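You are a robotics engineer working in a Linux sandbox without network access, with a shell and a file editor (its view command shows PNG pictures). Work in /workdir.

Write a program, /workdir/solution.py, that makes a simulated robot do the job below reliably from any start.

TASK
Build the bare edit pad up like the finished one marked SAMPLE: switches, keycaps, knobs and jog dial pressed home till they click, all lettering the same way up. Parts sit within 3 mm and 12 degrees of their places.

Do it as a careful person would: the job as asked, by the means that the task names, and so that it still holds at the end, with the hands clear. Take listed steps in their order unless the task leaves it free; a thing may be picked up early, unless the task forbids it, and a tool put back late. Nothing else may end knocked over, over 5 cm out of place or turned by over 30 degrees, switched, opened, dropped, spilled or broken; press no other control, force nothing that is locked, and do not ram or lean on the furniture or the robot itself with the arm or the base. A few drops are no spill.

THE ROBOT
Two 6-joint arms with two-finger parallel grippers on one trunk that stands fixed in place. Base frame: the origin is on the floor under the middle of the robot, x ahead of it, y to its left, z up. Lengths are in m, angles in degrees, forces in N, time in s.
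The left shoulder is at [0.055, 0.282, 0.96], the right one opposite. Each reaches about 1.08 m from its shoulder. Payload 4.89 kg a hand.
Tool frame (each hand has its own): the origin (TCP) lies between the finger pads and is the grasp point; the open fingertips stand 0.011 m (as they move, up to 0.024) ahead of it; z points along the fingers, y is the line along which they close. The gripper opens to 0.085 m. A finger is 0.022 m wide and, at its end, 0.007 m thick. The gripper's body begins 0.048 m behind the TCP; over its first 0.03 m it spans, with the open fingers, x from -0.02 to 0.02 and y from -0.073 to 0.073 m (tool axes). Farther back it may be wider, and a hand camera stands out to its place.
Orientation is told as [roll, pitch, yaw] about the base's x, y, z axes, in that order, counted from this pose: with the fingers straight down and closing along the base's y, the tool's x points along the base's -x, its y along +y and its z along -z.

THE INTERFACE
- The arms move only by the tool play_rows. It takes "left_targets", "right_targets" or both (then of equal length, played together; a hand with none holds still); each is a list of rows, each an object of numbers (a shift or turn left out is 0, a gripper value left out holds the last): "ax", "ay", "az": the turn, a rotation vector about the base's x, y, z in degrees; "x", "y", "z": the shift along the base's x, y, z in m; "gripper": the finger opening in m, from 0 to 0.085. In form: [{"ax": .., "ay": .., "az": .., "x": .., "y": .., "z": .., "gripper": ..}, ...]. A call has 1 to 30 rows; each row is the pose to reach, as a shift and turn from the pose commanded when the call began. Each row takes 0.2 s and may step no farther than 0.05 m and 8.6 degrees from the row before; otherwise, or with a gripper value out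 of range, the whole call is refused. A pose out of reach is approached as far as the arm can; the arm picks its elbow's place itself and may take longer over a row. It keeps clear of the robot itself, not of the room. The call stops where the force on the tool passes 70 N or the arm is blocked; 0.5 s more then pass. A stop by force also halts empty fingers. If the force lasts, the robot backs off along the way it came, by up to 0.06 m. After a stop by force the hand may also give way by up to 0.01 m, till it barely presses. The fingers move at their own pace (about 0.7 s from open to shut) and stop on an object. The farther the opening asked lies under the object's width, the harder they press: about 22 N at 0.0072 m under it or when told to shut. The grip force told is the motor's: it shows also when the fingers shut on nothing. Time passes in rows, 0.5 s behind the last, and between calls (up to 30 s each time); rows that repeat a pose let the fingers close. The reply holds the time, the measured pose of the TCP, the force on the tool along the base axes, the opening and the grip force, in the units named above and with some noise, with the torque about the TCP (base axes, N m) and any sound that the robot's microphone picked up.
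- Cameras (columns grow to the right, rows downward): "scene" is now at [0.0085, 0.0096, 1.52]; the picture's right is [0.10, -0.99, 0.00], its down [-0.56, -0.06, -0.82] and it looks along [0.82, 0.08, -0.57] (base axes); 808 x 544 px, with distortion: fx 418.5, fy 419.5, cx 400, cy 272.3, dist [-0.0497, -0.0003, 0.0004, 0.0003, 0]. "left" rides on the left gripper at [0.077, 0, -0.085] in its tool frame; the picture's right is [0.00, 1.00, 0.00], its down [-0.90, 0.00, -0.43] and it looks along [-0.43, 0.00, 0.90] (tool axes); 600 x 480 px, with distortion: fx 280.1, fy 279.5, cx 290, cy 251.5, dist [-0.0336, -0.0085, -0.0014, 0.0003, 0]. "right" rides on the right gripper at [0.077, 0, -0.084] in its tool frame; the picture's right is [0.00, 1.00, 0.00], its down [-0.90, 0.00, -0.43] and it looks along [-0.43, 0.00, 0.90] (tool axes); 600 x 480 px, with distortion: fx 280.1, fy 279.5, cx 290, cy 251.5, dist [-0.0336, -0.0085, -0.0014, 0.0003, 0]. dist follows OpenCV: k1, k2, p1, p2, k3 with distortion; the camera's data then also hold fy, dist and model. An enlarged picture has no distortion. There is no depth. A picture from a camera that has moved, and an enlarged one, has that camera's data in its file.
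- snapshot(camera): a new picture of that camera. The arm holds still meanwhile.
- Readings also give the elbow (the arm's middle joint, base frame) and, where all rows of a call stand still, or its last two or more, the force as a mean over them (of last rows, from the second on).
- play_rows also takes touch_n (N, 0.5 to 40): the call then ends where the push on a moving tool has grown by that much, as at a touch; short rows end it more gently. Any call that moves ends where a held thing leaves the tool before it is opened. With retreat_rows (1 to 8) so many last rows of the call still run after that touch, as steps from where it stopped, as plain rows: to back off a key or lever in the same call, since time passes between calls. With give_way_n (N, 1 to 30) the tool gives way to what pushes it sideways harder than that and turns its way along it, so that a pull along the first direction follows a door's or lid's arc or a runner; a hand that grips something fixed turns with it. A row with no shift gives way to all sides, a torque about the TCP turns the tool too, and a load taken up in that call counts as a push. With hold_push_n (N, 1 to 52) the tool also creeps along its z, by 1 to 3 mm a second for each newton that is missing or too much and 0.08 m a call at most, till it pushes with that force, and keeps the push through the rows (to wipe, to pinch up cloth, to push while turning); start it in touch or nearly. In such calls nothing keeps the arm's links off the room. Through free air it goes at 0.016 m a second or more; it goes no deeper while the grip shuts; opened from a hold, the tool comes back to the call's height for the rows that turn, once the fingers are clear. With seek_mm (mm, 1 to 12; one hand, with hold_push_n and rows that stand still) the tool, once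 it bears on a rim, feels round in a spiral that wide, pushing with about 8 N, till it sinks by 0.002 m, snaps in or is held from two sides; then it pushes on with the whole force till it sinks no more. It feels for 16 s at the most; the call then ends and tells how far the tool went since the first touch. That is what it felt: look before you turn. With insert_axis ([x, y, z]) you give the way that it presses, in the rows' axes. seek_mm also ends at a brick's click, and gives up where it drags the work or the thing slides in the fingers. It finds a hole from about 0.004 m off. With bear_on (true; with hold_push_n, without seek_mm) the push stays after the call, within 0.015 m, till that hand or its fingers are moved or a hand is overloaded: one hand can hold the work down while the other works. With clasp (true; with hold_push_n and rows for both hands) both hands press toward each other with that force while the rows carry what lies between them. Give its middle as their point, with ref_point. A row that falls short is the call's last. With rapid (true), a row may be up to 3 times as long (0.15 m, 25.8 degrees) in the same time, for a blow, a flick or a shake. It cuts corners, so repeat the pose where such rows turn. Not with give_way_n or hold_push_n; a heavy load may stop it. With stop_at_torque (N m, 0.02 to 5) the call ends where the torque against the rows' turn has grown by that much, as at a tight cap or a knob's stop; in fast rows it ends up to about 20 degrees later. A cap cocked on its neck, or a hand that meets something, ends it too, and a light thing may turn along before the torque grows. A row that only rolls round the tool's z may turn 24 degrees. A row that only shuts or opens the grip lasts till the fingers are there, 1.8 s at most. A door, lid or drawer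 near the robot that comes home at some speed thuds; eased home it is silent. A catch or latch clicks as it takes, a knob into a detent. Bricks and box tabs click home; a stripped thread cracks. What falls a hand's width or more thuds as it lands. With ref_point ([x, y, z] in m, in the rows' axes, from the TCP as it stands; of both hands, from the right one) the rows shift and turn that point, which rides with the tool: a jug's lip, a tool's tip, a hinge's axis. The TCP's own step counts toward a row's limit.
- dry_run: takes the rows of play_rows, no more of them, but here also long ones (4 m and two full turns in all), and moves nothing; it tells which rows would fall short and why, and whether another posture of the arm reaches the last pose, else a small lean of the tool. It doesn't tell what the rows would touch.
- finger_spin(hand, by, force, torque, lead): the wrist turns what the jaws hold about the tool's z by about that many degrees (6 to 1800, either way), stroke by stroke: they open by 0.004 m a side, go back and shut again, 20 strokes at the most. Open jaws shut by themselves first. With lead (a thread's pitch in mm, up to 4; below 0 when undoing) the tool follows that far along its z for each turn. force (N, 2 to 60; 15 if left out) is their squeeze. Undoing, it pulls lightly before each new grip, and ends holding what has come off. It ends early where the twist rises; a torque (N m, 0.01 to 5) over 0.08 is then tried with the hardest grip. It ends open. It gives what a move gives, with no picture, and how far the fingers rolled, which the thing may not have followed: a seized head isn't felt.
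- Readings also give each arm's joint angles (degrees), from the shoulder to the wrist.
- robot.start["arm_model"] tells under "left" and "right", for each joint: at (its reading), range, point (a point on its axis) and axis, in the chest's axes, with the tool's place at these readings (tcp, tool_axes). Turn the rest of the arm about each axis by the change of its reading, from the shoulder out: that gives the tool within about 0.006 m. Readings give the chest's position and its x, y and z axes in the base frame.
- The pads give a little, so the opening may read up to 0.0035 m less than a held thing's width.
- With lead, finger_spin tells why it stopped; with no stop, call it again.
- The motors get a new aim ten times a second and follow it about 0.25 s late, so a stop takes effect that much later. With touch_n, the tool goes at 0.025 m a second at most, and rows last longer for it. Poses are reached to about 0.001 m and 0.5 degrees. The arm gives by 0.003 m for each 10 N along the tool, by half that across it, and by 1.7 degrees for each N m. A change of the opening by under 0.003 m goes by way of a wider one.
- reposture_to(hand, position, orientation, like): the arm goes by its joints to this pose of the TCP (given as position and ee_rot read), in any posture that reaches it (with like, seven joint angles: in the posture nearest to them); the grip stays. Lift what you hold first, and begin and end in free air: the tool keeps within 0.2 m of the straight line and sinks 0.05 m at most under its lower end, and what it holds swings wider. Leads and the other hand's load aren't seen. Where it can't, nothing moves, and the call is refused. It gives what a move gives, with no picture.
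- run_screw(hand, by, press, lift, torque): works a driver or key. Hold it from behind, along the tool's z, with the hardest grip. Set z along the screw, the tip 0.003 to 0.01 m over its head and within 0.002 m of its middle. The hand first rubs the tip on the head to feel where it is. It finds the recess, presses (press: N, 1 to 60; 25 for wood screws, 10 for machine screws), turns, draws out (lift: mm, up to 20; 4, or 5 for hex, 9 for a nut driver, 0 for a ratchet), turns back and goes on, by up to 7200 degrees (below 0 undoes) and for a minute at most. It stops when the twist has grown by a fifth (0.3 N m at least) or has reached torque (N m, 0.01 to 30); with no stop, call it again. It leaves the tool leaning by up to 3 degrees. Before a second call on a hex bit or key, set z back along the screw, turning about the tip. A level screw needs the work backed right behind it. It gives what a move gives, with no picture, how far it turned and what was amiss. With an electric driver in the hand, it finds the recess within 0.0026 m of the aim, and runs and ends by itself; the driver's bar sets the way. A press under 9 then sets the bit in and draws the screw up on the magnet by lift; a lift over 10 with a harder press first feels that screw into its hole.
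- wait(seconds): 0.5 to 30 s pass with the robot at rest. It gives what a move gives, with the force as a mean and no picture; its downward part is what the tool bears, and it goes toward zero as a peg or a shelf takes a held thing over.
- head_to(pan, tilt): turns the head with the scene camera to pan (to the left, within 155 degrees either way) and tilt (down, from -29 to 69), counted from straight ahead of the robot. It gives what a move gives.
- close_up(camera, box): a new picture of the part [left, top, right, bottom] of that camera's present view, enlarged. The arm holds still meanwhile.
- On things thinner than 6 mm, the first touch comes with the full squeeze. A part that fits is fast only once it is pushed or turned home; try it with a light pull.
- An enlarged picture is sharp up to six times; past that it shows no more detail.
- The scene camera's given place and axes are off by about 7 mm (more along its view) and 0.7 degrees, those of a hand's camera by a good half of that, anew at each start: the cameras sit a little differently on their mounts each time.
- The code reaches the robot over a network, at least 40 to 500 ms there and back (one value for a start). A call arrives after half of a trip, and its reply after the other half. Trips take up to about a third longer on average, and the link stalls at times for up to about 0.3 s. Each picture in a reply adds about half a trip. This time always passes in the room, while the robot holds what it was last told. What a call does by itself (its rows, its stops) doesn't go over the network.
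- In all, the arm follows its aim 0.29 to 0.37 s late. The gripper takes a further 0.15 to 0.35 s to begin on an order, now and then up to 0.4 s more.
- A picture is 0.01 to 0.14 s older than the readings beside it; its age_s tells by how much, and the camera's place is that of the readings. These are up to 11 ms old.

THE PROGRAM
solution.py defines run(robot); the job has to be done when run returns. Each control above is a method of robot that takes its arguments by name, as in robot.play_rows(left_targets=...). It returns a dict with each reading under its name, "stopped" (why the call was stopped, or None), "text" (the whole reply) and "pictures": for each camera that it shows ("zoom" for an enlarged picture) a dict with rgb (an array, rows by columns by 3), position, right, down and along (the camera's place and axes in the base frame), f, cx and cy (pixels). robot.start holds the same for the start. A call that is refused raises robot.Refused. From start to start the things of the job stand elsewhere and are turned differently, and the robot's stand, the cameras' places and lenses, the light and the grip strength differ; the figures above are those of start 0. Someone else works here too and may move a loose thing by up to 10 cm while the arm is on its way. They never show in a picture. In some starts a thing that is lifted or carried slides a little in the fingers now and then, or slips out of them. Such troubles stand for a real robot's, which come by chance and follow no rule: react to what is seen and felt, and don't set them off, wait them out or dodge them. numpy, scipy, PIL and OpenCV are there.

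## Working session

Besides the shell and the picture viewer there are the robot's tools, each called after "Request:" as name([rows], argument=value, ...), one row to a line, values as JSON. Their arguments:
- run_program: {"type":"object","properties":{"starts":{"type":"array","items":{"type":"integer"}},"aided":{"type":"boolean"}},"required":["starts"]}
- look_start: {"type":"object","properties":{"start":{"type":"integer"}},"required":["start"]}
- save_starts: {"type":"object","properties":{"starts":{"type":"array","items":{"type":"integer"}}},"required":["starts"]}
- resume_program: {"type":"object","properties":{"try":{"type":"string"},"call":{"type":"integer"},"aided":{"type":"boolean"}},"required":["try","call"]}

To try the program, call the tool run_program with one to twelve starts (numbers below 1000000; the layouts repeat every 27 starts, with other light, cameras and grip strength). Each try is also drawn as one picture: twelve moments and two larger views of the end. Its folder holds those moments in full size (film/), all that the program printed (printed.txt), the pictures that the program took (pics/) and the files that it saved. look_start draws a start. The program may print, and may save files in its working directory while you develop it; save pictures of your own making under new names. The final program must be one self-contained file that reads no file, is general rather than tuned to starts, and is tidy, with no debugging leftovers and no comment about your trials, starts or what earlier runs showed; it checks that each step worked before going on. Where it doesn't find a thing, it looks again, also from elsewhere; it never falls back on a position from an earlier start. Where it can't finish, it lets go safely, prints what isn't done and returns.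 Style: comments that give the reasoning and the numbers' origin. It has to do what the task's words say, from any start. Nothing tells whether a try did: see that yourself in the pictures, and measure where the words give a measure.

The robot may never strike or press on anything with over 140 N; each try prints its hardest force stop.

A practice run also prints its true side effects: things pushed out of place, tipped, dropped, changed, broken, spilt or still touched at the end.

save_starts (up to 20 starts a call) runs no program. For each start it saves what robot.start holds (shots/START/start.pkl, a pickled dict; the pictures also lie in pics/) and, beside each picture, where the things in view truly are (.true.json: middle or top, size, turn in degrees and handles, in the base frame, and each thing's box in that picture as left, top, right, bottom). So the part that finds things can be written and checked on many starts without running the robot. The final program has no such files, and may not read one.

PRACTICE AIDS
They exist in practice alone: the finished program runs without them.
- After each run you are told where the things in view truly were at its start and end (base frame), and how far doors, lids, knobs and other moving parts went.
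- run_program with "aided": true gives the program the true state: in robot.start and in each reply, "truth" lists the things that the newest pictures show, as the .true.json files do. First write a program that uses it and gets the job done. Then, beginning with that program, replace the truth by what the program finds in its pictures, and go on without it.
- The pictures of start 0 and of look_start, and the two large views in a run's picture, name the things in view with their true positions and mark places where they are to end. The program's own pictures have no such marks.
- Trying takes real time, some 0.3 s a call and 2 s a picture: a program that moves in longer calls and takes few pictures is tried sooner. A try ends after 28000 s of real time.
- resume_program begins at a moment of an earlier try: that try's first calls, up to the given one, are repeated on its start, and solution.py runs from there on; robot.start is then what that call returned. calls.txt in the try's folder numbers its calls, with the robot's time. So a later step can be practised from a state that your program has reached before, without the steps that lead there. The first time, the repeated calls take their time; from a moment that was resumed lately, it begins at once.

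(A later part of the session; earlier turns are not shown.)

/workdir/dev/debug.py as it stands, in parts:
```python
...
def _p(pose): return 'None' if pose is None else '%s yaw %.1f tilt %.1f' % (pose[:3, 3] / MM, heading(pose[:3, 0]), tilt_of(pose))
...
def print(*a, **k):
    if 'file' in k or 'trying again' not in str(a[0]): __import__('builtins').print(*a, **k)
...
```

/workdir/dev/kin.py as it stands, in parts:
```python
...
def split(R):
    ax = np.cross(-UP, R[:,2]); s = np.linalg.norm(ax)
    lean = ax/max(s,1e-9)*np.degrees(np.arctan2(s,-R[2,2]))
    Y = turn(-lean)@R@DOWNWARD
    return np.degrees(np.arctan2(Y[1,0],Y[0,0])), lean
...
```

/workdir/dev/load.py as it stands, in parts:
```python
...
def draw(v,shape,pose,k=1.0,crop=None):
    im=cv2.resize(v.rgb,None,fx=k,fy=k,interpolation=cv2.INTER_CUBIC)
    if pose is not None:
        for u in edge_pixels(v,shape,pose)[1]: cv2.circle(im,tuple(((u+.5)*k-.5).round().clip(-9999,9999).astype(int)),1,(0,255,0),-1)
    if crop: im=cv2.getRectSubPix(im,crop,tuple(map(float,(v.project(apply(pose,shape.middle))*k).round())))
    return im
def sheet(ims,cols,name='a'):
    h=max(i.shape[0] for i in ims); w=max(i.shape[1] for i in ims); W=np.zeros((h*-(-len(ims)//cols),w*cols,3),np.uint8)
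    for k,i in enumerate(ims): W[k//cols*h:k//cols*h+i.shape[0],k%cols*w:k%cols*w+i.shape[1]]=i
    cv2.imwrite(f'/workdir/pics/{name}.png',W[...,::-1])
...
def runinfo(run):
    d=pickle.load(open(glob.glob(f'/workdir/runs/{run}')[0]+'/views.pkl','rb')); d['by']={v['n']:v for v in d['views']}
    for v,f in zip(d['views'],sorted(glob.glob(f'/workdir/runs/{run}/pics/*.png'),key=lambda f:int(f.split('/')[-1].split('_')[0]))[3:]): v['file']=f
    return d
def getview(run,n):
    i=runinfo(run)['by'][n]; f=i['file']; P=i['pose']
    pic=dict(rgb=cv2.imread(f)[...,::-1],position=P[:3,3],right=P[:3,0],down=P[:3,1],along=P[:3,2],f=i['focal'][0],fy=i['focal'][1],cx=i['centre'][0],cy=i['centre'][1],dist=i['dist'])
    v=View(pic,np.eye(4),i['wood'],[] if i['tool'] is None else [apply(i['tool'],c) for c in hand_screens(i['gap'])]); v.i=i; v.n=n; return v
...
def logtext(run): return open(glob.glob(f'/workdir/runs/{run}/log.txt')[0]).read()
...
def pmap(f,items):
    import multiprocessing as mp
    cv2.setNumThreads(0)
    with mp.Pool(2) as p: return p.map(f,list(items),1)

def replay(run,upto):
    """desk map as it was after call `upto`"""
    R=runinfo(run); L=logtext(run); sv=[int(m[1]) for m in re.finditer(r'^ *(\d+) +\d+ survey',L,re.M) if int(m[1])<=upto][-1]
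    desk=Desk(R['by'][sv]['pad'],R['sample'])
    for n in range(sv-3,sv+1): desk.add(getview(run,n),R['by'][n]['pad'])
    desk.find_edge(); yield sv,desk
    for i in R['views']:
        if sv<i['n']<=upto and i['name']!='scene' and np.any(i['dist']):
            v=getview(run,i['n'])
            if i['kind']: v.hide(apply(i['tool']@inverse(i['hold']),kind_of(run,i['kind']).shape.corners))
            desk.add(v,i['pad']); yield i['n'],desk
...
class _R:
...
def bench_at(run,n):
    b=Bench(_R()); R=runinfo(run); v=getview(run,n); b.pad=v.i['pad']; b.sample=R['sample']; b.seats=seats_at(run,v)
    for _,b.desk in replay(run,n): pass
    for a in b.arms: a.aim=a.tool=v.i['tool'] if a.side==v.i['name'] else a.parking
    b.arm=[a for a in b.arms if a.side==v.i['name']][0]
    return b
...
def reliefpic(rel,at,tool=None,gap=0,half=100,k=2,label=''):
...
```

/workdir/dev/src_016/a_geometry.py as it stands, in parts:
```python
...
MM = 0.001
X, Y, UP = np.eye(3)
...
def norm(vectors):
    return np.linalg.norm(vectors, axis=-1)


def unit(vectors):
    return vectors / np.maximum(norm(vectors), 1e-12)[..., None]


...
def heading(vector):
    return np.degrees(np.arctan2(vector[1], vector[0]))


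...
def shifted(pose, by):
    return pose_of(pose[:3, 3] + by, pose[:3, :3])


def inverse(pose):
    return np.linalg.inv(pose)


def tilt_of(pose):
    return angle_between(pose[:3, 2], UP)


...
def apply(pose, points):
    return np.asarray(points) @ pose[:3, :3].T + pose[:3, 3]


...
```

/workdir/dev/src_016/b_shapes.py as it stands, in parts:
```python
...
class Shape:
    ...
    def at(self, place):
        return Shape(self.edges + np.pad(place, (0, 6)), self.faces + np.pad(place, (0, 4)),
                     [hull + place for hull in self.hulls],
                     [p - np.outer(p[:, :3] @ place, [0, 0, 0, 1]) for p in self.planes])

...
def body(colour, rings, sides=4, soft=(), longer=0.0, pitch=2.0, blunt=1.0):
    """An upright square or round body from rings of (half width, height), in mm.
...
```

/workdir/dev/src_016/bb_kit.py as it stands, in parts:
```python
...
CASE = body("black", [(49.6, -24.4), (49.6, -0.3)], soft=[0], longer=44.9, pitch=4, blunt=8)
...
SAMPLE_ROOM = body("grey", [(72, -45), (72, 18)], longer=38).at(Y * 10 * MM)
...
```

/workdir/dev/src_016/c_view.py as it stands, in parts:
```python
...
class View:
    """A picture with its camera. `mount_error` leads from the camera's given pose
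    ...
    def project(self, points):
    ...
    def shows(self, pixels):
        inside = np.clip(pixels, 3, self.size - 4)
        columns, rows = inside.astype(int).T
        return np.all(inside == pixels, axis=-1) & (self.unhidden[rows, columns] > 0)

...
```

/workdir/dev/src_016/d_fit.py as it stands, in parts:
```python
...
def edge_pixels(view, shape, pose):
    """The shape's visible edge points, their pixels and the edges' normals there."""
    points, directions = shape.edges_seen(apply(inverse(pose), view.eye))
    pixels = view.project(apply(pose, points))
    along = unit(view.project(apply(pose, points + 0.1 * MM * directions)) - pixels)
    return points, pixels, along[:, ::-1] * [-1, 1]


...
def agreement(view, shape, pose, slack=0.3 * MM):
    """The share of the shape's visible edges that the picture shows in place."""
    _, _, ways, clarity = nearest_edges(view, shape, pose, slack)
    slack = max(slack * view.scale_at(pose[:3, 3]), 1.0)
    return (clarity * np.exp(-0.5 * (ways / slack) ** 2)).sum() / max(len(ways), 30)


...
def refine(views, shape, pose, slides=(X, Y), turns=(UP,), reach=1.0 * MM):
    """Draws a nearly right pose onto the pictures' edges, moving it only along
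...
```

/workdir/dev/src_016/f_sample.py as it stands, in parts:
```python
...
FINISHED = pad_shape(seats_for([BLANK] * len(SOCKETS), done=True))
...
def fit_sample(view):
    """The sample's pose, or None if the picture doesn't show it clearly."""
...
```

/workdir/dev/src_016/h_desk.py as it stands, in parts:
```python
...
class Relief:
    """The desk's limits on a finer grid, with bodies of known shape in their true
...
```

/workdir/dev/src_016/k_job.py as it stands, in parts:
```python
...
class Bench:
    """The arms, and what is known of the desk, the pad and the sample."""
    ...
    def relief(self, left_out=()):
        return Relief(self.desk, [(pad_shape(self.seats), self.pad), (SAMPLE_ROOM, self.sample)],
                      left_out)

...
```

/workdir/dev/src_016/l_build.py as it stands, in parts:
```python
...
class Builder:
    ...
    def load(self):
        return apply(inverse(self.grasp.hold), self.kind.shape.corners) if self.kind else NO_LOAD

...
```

```bash
cd /workdir; export OMP_NUM_THREADS=1; grep -h "grasp" runs/016*/log.txt | awk '{for(i=1;i<=NF;i++) if($i=="clash") c=$(i+1); if(c>2) print}' | grep -v "switch cost [0-9.]* left DESK tilt 0 .* slant [4-6]" | cut -c1-170; sed -n 4,13p dev/load.py; python - <<'E'
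exec(open('dev/load.py').read())
run='016_start117'; R=runinfo(run); print(_p(R['sample']))
ims=[]
for n in (667,671,690,694):
    v=getview(run,n); ims.append(draw(v,SAMPLE_ROOM+CASE,R['sample']))
b=bench_at(run,672); ims.append(cv2.resize(reliefpic(b.relief(),np.array([.7735,-.231,0]),half=120),(600,480)))
d=b.desk; r=Relief(d,[]); ims.append(cv2.resize(reliefpic(r,np.array([.7735,-.231,0]),half=120),(600,480)))
sheet(ims,3)
for f in sorted(glob.glob('runs/01[56]*/views.pkl')):
    R=pickle.load(open(f,'rb')); print(f[5:-10],_p(R['sample']),R['desk'])
E
```

```text
 320   394   grasp switch cost 0.3 left seat  w 15.6 slant 3 lean 3 tip [-0. -2.  7.] stretch 0.738 roll -55 clash 2.6 cpu 0.5
 540   830   grasp white keycap cost 10.9 left DESK tilt 0  w 17.8 slant 5 lean 5 tip [-0.  -8.   2.5] stretch 0.743 roll 11 clash 3.2 cpu 0.6
 517   622   grasp red keycap cost 14.5 left DESK tilt 0  w 17.8 slant 35 lean 35 tip [0.  1.3 7.8] stretch 0.735 roll 152 clash 3.4 cpu 0.5
 285   435   grasp switch cost 0.4 left seat  w 15.6 slant 0 lean 0 tip [-4.   0.   6.4] stretch 0.745 roll 18 clash 3.1 cpu 0.4
 461   675   grasp orange keycap cost 5.3 left seat  w 17.8 slant 6 lean 6 tip [-4.   0.   2.6] stretch 0.800 roll 40 clash 3.4 cpu 0.6
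 695  1053   grasp black keycap cost 23.9 right DESK tilt 0 FREE w 21.6 slant 30 lean 30 tip [-0.9 -3.4  7. ] stretch 0.506 roll -5 clash 24.0 cpu 0.6
def draw(v,shape,pose,k=1.0,crop=None):
    im=cv2.resize(v.rgb,None,fx=k,fy=k,interpolation=cv2.INTER_CUBIC)
    if pose is not None:
        for u in edge_pixels(v,shape,pose)[1]: cv2.circle(im,tuple(((u+.5)*k-.5).round().clip(-9999,9999).astype(int)),1,(0,255,0),-1)
    if crop: im=cv2.getRectSubPix(im,crop,tuple(map(float,(v.project(apply(pose,shape.middle))*k).round())))
    return im
def sheet(ims,cols,name='a'):
    h=max(i.shape[0] for i in ims); w=max(i.shape[1] for i in ims); W=np.zeros((h*-(-len(ims)//cols),w*cols,3),np.uint8)
    for k,i in enumerate(ims): W[k//cols*h:k//cols*h+i.shape[0],k%cols*w:k%cols*w+i.shape[1]]=i
    cv2.imwrite(f'/workdir/pics/{name}.png',W[...,::-1])Traceback (most recent call last):
  File "<stdin>", line 2, in <module>
NameError: name '_p' is not defined. Did you mean: '_f'?
```

View /workdir/pics/a.png

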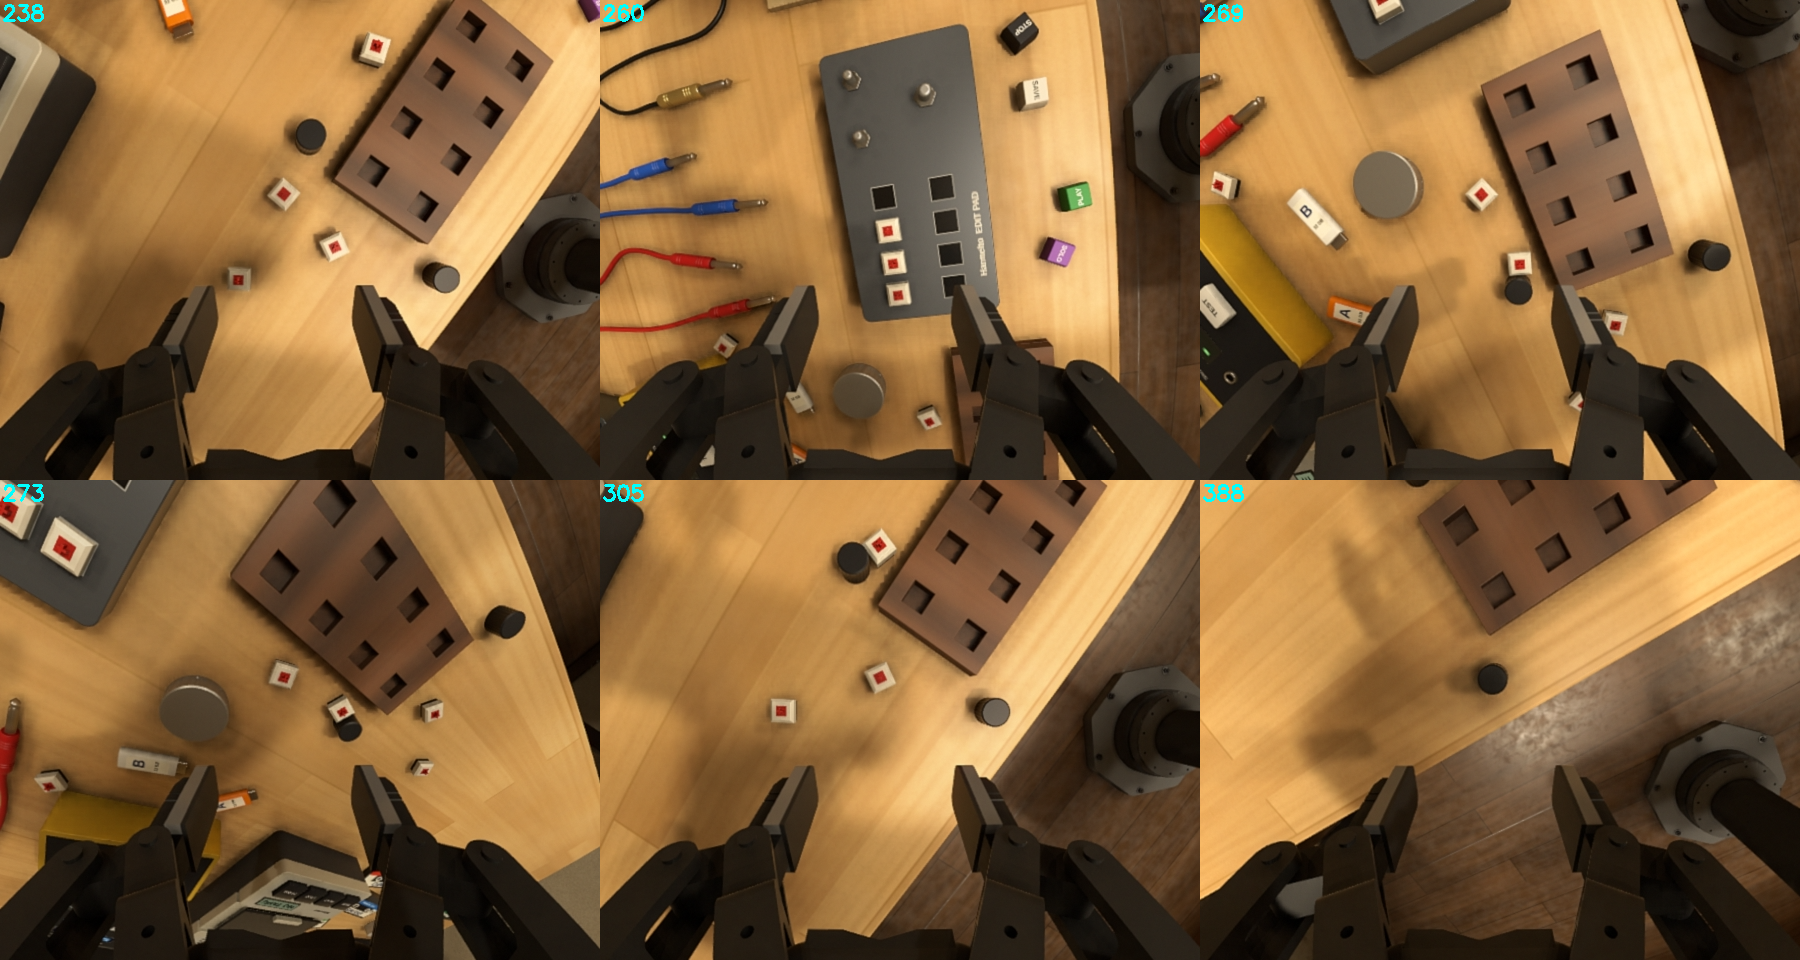

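```bash
cd /workdir; export OMP_NUM_THREADS=1; cat >> dev/load.py <<'E'
def _p(pose): return 'None' if pose is None else '%s yaw %.1f tilt %.1f' % ((pose[:3, 3] / MM).round(1), heading(pose[:3, 0]), tilt_of(pose))
E
python - <<'E'
exec(open('dev/load.py').read())
run='016_start117'; R=runinfo(run); print(_p(R['sample']))
ims=[]
for n in (667,671,690,694):
    v=getview(run,n); ims.append(draw(v,SAMPLE_ROOM,R['sample']))
    for u in edge_pixels(v,FINISHED,R['sample'])[1]: cv2.circle(ims[-1],tuple(u.round().clip(-9999,9999).astype(int)),1,(255,0,255),-1)
b=bench_at(run,672); ims.append(cv2.resize(reliefpic(b.relief(),np.array([.7735,-.231,0]),half=120),(600,480)))
d=b.desk; r=Relief(d,[]); ims.append(cv2.resize(reliefpic(r,np.array([.7735,-.231,0]),half=120),(600,480)))
sheet(ims,3)
for f in sorted(glob.glob('runs/01[56]*/views.pkl')):
    R=pickle.load(open(f,'rb')); print(f[5:-10],_p(R['sample']),R['desk'])
E
```

```text
[ 815.5 -191.5  854.4] yaw -90.5 tilt 61.9
015_start0 [829.8 -78.6 837.5] yaw -88.1 tilt 61.5 0.7799556400764169
015_start10 [945.7 -80.4 847.2] yaw -93.2 tilt 62.7 0.7797239865996636
015_start16 [801.2 -71.6 848.7] yaw -94.6 tilt 61.7 0.7792290949467151
015_start19 [ 943.7 -237.8  848.1] yaw -88.8 tilt 61.7 0.7800140460160652
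015_start2 [ 835.8 -236.3  853.1] yaw -85.8 tilt 62.7 0.7802291903772708
015_start3 [923.6 -43.7 848.7] yaw -89.6 tilt 62.1 0.7799270259408874
015_start4 [ 884.4 -177.9  851. ] yaw -85.3 tilt 62.9 0.7798187219399544
016_start109 [ 842.7 -131.2  833.2] yaw -90.5 tilt 61.7 0.779569024218469
016_start113 [ 882.2 -148.4  851. ] yaw -90.9 tilt 61.8 0.7797354957034999
016_start114 [ 830.2 -148.7  856.3] yaw -89.5 tilt 62.0 0.780096460714091
016_start115 [ 887.  -125.3  851.5] yaw -89.9 tilt 62.9 0.7795275133600874
016_start116 [860.3 -76.4 851.7] yaw -86.9 tilt 62.0 0.7801798201659497
016_start117 [ 815.5 -191.5  854.4] yaw -90.5 tilt 61.9 0.7794105505421501
016_start119 [ 907.1 -153.8  861.6] yaw -91.8 tilt 62.8 0.7806052311251659
016_start120 [ 814.1 -118.4  850.6] yaw -96.5 tilt 62.4 0.7802935870809533
016_start2 [ 835.9 -236.3  853.1] yaw -85.8 tilt 62.7 0.7803188961158711
016_start3 [923.5 -43.7 848.7] yaw -89.6 tilt 62.1 0.7800825184853162
```

View /workdir/pics/a.png

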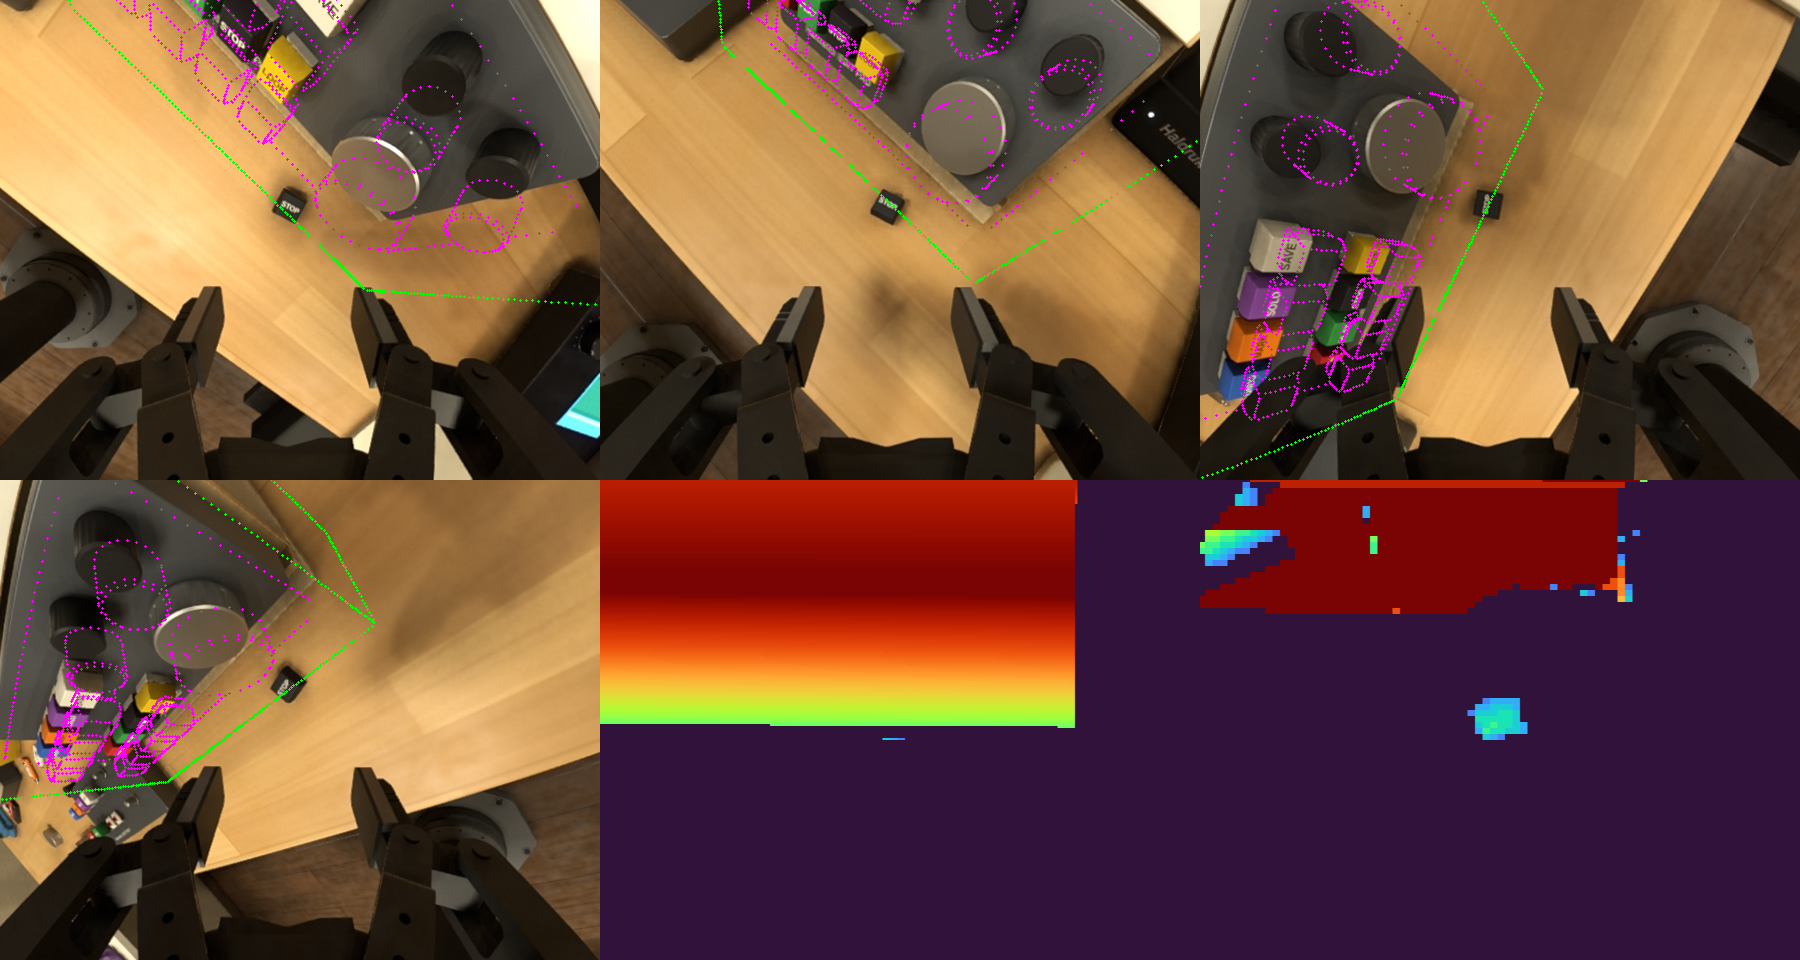

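```bash
cd /workdir; export OMP_NUM_THREADS=1; python - <<'E'
exec(open('dev/load.py').read())
# how good is the sample's pose from the calibrated head (survey close-ups)?
def job(run):
    R=runinfo(run); sv=[int(m[1]) for m in re.finditer(r'^ *(\d+) +\d+ survey',logtext(run),re.M)][1]
    out=[]
    for n in range(sv-4,sv+1):
        v=getview(run,n); p=fit_sample(v)
        if p is not None: out.append(p)
    # by transforming
    heads=[i for i in R['views'] if i['name']=='scene']; 
    f=json.load(open(R['by'][sv]['file'][:-4]+'.json')); G=View({**f,'rgb':np.zeros((8,8,3))}).given; E=inverse(G)@R['by'][sv]['pose']
    f=json.load(open(heads[1]['file'][:-4]+'.json')); G=View({**f,'rgb':np.zeros((8,8,3))}).given
    S=G@E@inverse(G)@R['sample']
    vs=[getview(run,i['n']) for i in R['views'] if i['n']>sv and i['name']!='scene' and np.any(i['dist']) and not i['kind']]
    vs=[v for v in vs if v.shows(edge_pixels(v,FINISHED,S)[1]).mean()>.5][:12]
    T=S
    for r in (4,2,1): T=refine(vs,FINISHED,T,(X,Y,UP),(X,Y,UP),r*MM)
    return run,_p(S),[_p(p) for p in out],len(vs),_p(T),round(np.mean([agreement(v,FINISHED,T) for v in vs]),2),T
import json
res=pmap(job,[f.split('/')[1] for f in sorted(glob.glob('runs/016*/views.pkl')) if '119' not in f])
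for r in res: print(*r[:-1])
pickle.dump({r[0]:r[-1] for r in res},open('/tmp/samples.pkl','wb'))
E
```

```text
016_start109 [ 835.2 -133.4  849.7] yaw -90.8 tilt 62.0 ['[ 834.7 -133.5  850. ] yaw -90.8 tilt 62.2'] 9 [ 837.4 -133.3  848.5] yaw -90.8 tilt 61.9 0.69
016_start113 [ 880.6 -156.7  850.9] yaw -91.6 tilt 62.0 ['[ 879.9 -156.5  851.8] yaw -91.4 tilt 62.5'] 6 [ 883.4 -156.7  848.9] yaw -91.7 tilt 61.9 0.77
016_start114 [ 841.8 -147.3  851.1] yaw -89.2 tilt 62.0 ['[ 843.1 -147.2  850.7] yaw -89.5 tilt 62.2'] 7 [ 843.1 -147.2  849.5] yaw -89.2 tilt 62.3 0.73
016_start115 [ 881.5 -135.7  849. ] yaw -90.5 tilt 62.2 ['[ 879.4 -135.4  850.2] yaw -90.2 tilt 62.4'] 6 [ 883.4 -135.8  848.6] yaw -90.2 tilt 61.8 0.77
016_start116 [869.3 -67.1 848.6] yaw -86.8 tilt 62.2 ['[867.5 -67.  848.9] yaw -86.5 tilt 62.1'] 7 [869.7 -67.3 849.6] yaw -86.2 tilt 62.3 0.77
016_start117 [ 832.7 -185.3  848.3] yaw -90.1 tilt 61.8 ['[ 833.6 -185.5  847.6] yaw -90.3 tilt 62.1'] 8 [ 834.3 -185.2  848.3] yaw -89.9 tilt 61.8 0.66
016_start120 [ 804.4 -118.6  850.9] yaw -96.7 tilt 62.1 ['[ 803.7 -118.5  851.3] yaw -96.7 tilt 62.0'] 2 [ 806.9 -119.1  850.2] yaw -96.7 tilt 62.1 0.81
016_start2 [ 821.3 -243.1  849.4] yaw -85.9 tilt 62.1 ['[ 822.  -243.2  848.9] yaw -85.9 tilt 61.8'] 3 [ 820.5 -242.8  850. ] yaw -85.7 tilt 62.2 0.8
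016_start3 [930.1 -35.6 850.9] yaw -90.3 tilt 62.4 ['[928.3 -35.6 851.6] yaw -89.8 tilt 62.8'] 8 [934.  -35.5 849.2] yaw -89.8 tilt 62.1 0.7
```

```bash
cd /workdir; export OMP_NUM_THREADS=1; cat > dev/tstand.py <<'E'
exec(open('dev/load.py').read())
SS=pickle.load(open('/tmp/samples.pkl','rb'))
ROOM=eval(sys.argv[1])
c=[]
for run,S in SS.items():
    R=runinfo(run)
    for i in R['views']:
        if i['n']>55 and i['name']!='scene' and np.any(i['dist']):
            e=apply(inverse(S),i['pose'][:3,3]); d=inverse(i['pose'])@S[:,3]
            if abs(d[0]/d[2])<.7 and -.7<d[1]/d[2]<.1 and d[2]>0: c.append((abs(e[0]),e[1],run,i['n']))
c.sort(reverse=True); pick=c[:4]+sorted(c,key=lambda a:-a[1])[:2]
ims=[]
for _,_,run,n in pick:
    v=getview(run,n); v.rgb=np.uint8(255*(v.rgb/255)**.7); im=draw(v,ROOM,SS[run],2); u=v.project(SS[run][:3,3])*2
    ims.append(cv2.getRectSubPix(im,(620,520),tuple(map(float,u.round()))))
sheet(ims,3)
E
python - <<'E'
import sys
sys.argv=['','body("grey", [(65, -36), (65, 1)], longer=32).at(Y*9*MM)']
exec(open('dev/tstand.py').read())
E
```

```text
(no output)
```

View /workdir/pics/a.png

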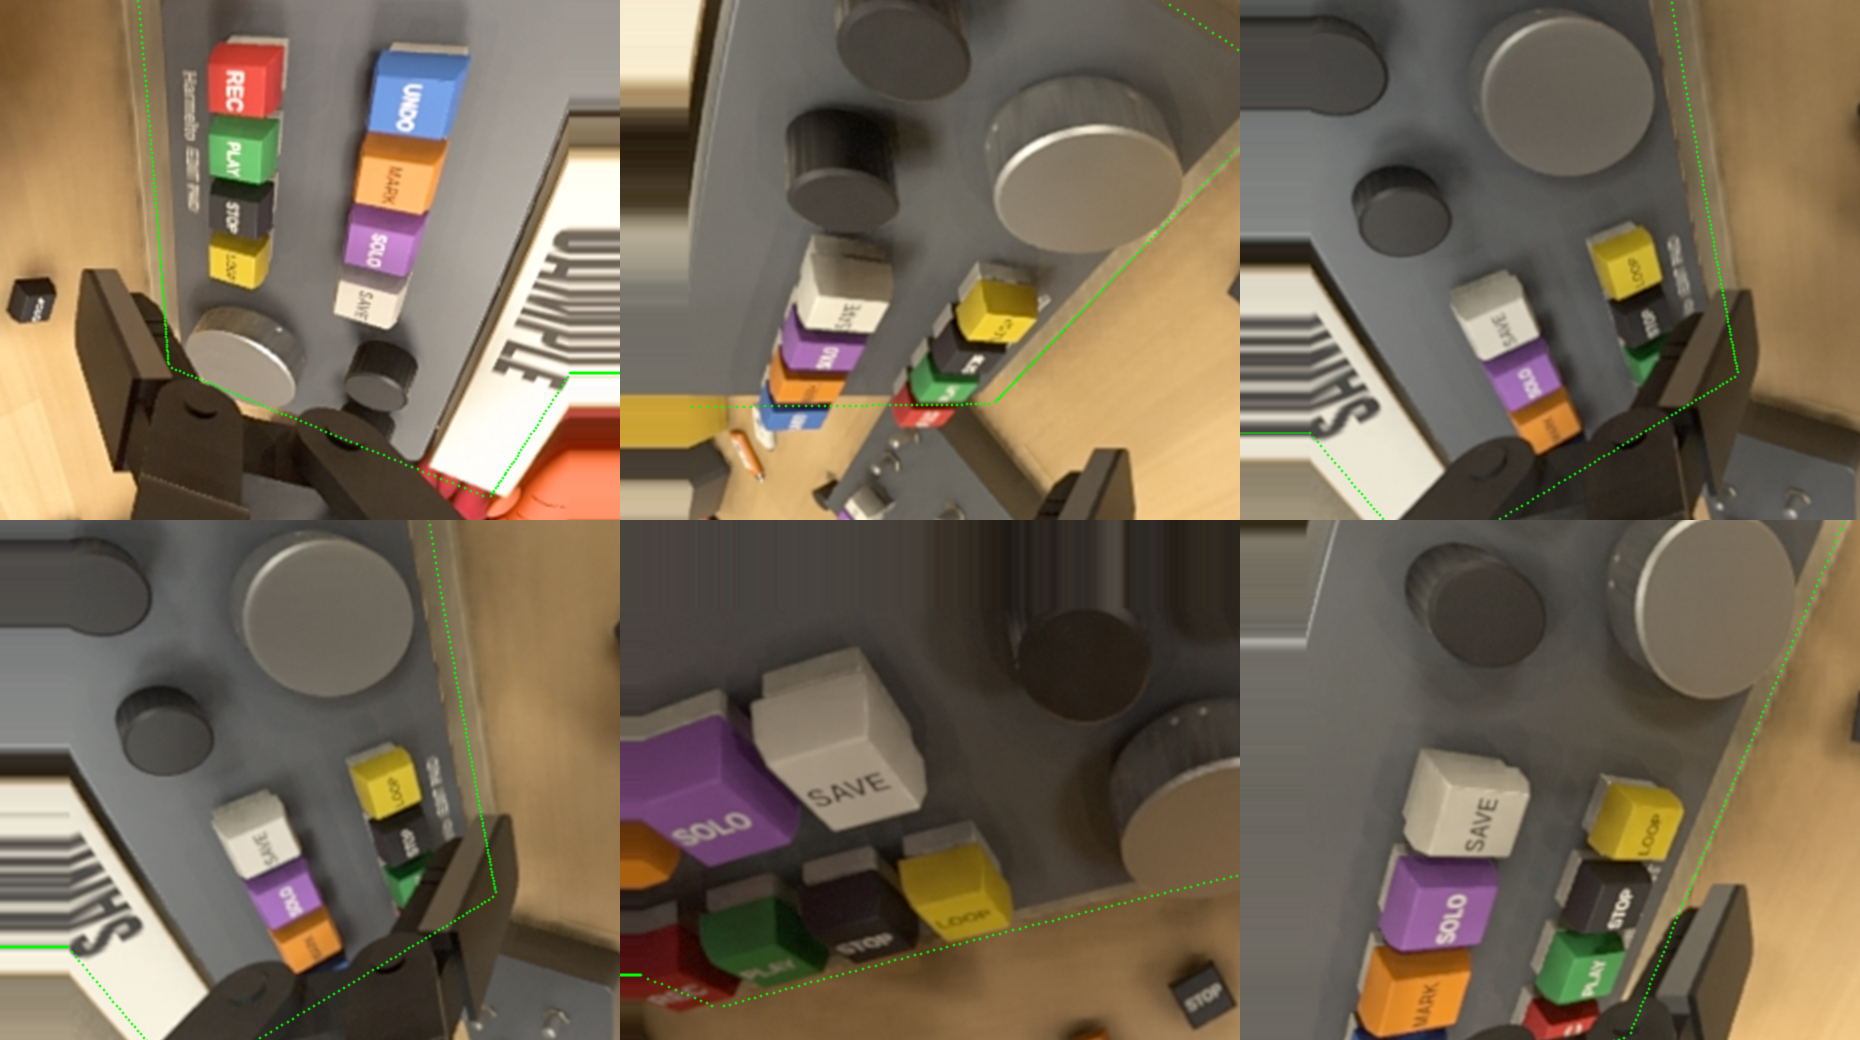

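```bash
cd /workdir; export OMP_NUM_THREADS=1; python - <<'E'
exec(open('dev/load.py').read())
run='016_start119'; R=runinfo(run); L=logtext(run); a=Bench(_R()).arms[0]
def joints(P):
    ahead=P[:3,2]; wrist=P[:3,3]-a.HAND*ahead-a.base; beside=-a.outward*a.BESIDE
    pan=np.arctan2(wrist[1],wrist[0])-np.arcsin(beside/norm(wrist[:2])); s=np.cos(pan)*Y-np.sin(pan)*X; link=unit(np.cross(ahead,s))
    return [((p+a.base-UP*.78)/MM).round() for p in (wrist,wrist-a.LINK*link,wrist-a.LINK*link-beside*s)]
for m in re.finditer(r'^ *(\d+) +\d+ +settle (\[[^\]]*\]) -> (\[[^\]]*\])',L,re.M):
    e=np.array(m[2][1:-1].split(),float)
    if e[2]>5 or int(m[1]) in range(1630,1640):
        i=[v for v in R['views'] if v['n']<int(m[1])][-1]; P=shifted(i['tool'],UP*(e[2]-35)*MM); print(m[1],e,(P[:3,3]/MM).round(),*joints(P))
E
ls runs/016_start119/film
```

```text
1444 [-0.  -0.6 12.2] [1069.  236.  817.] [899. 356. 159.] [838. 351.  80.] [827. 485.  80.]
1479 [ 1.4 -0.5 13.9] [1069.  235.  821.] [900. 359. 162.] [839. 354.  82.] [828. 487.  82.]
1502 [ 1.4 -1.2 13.2] [1077.  233.  813.] [907. 354. 155.] [846. 349.  75.] [836. 483.  75.]
1552 [ 0.8 -0.  14.4] [1078.  234.  820.] [907. 354. 161.] [847. 349.  81.] [836. 483.  81.]
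1599 [ 1.6  1.5 15.3] [1077.  228.  822.] [906. 351. 162.] [847. 346.  82.] [836. 480.  82.]
1630 [-2.5 -0.9  2. ] [1089.  220.  809.] [928. 336. 167.] [861. 333.  92.] [854. 466.  92.]
1634 [ 1.  -0.  -2.1] [1089.  220.  804.] [928. 336. 163.] [861. 333.  88.] [854. 466.  88.]
00_0s.png
01_33s.png
02_111s.png
03_181s.png
04_362s.png
05_557s.png
06_771s.png
07_953s.png
08_1306s.png
09_1613s.png
10_2093s.png
11_2294s.png
```

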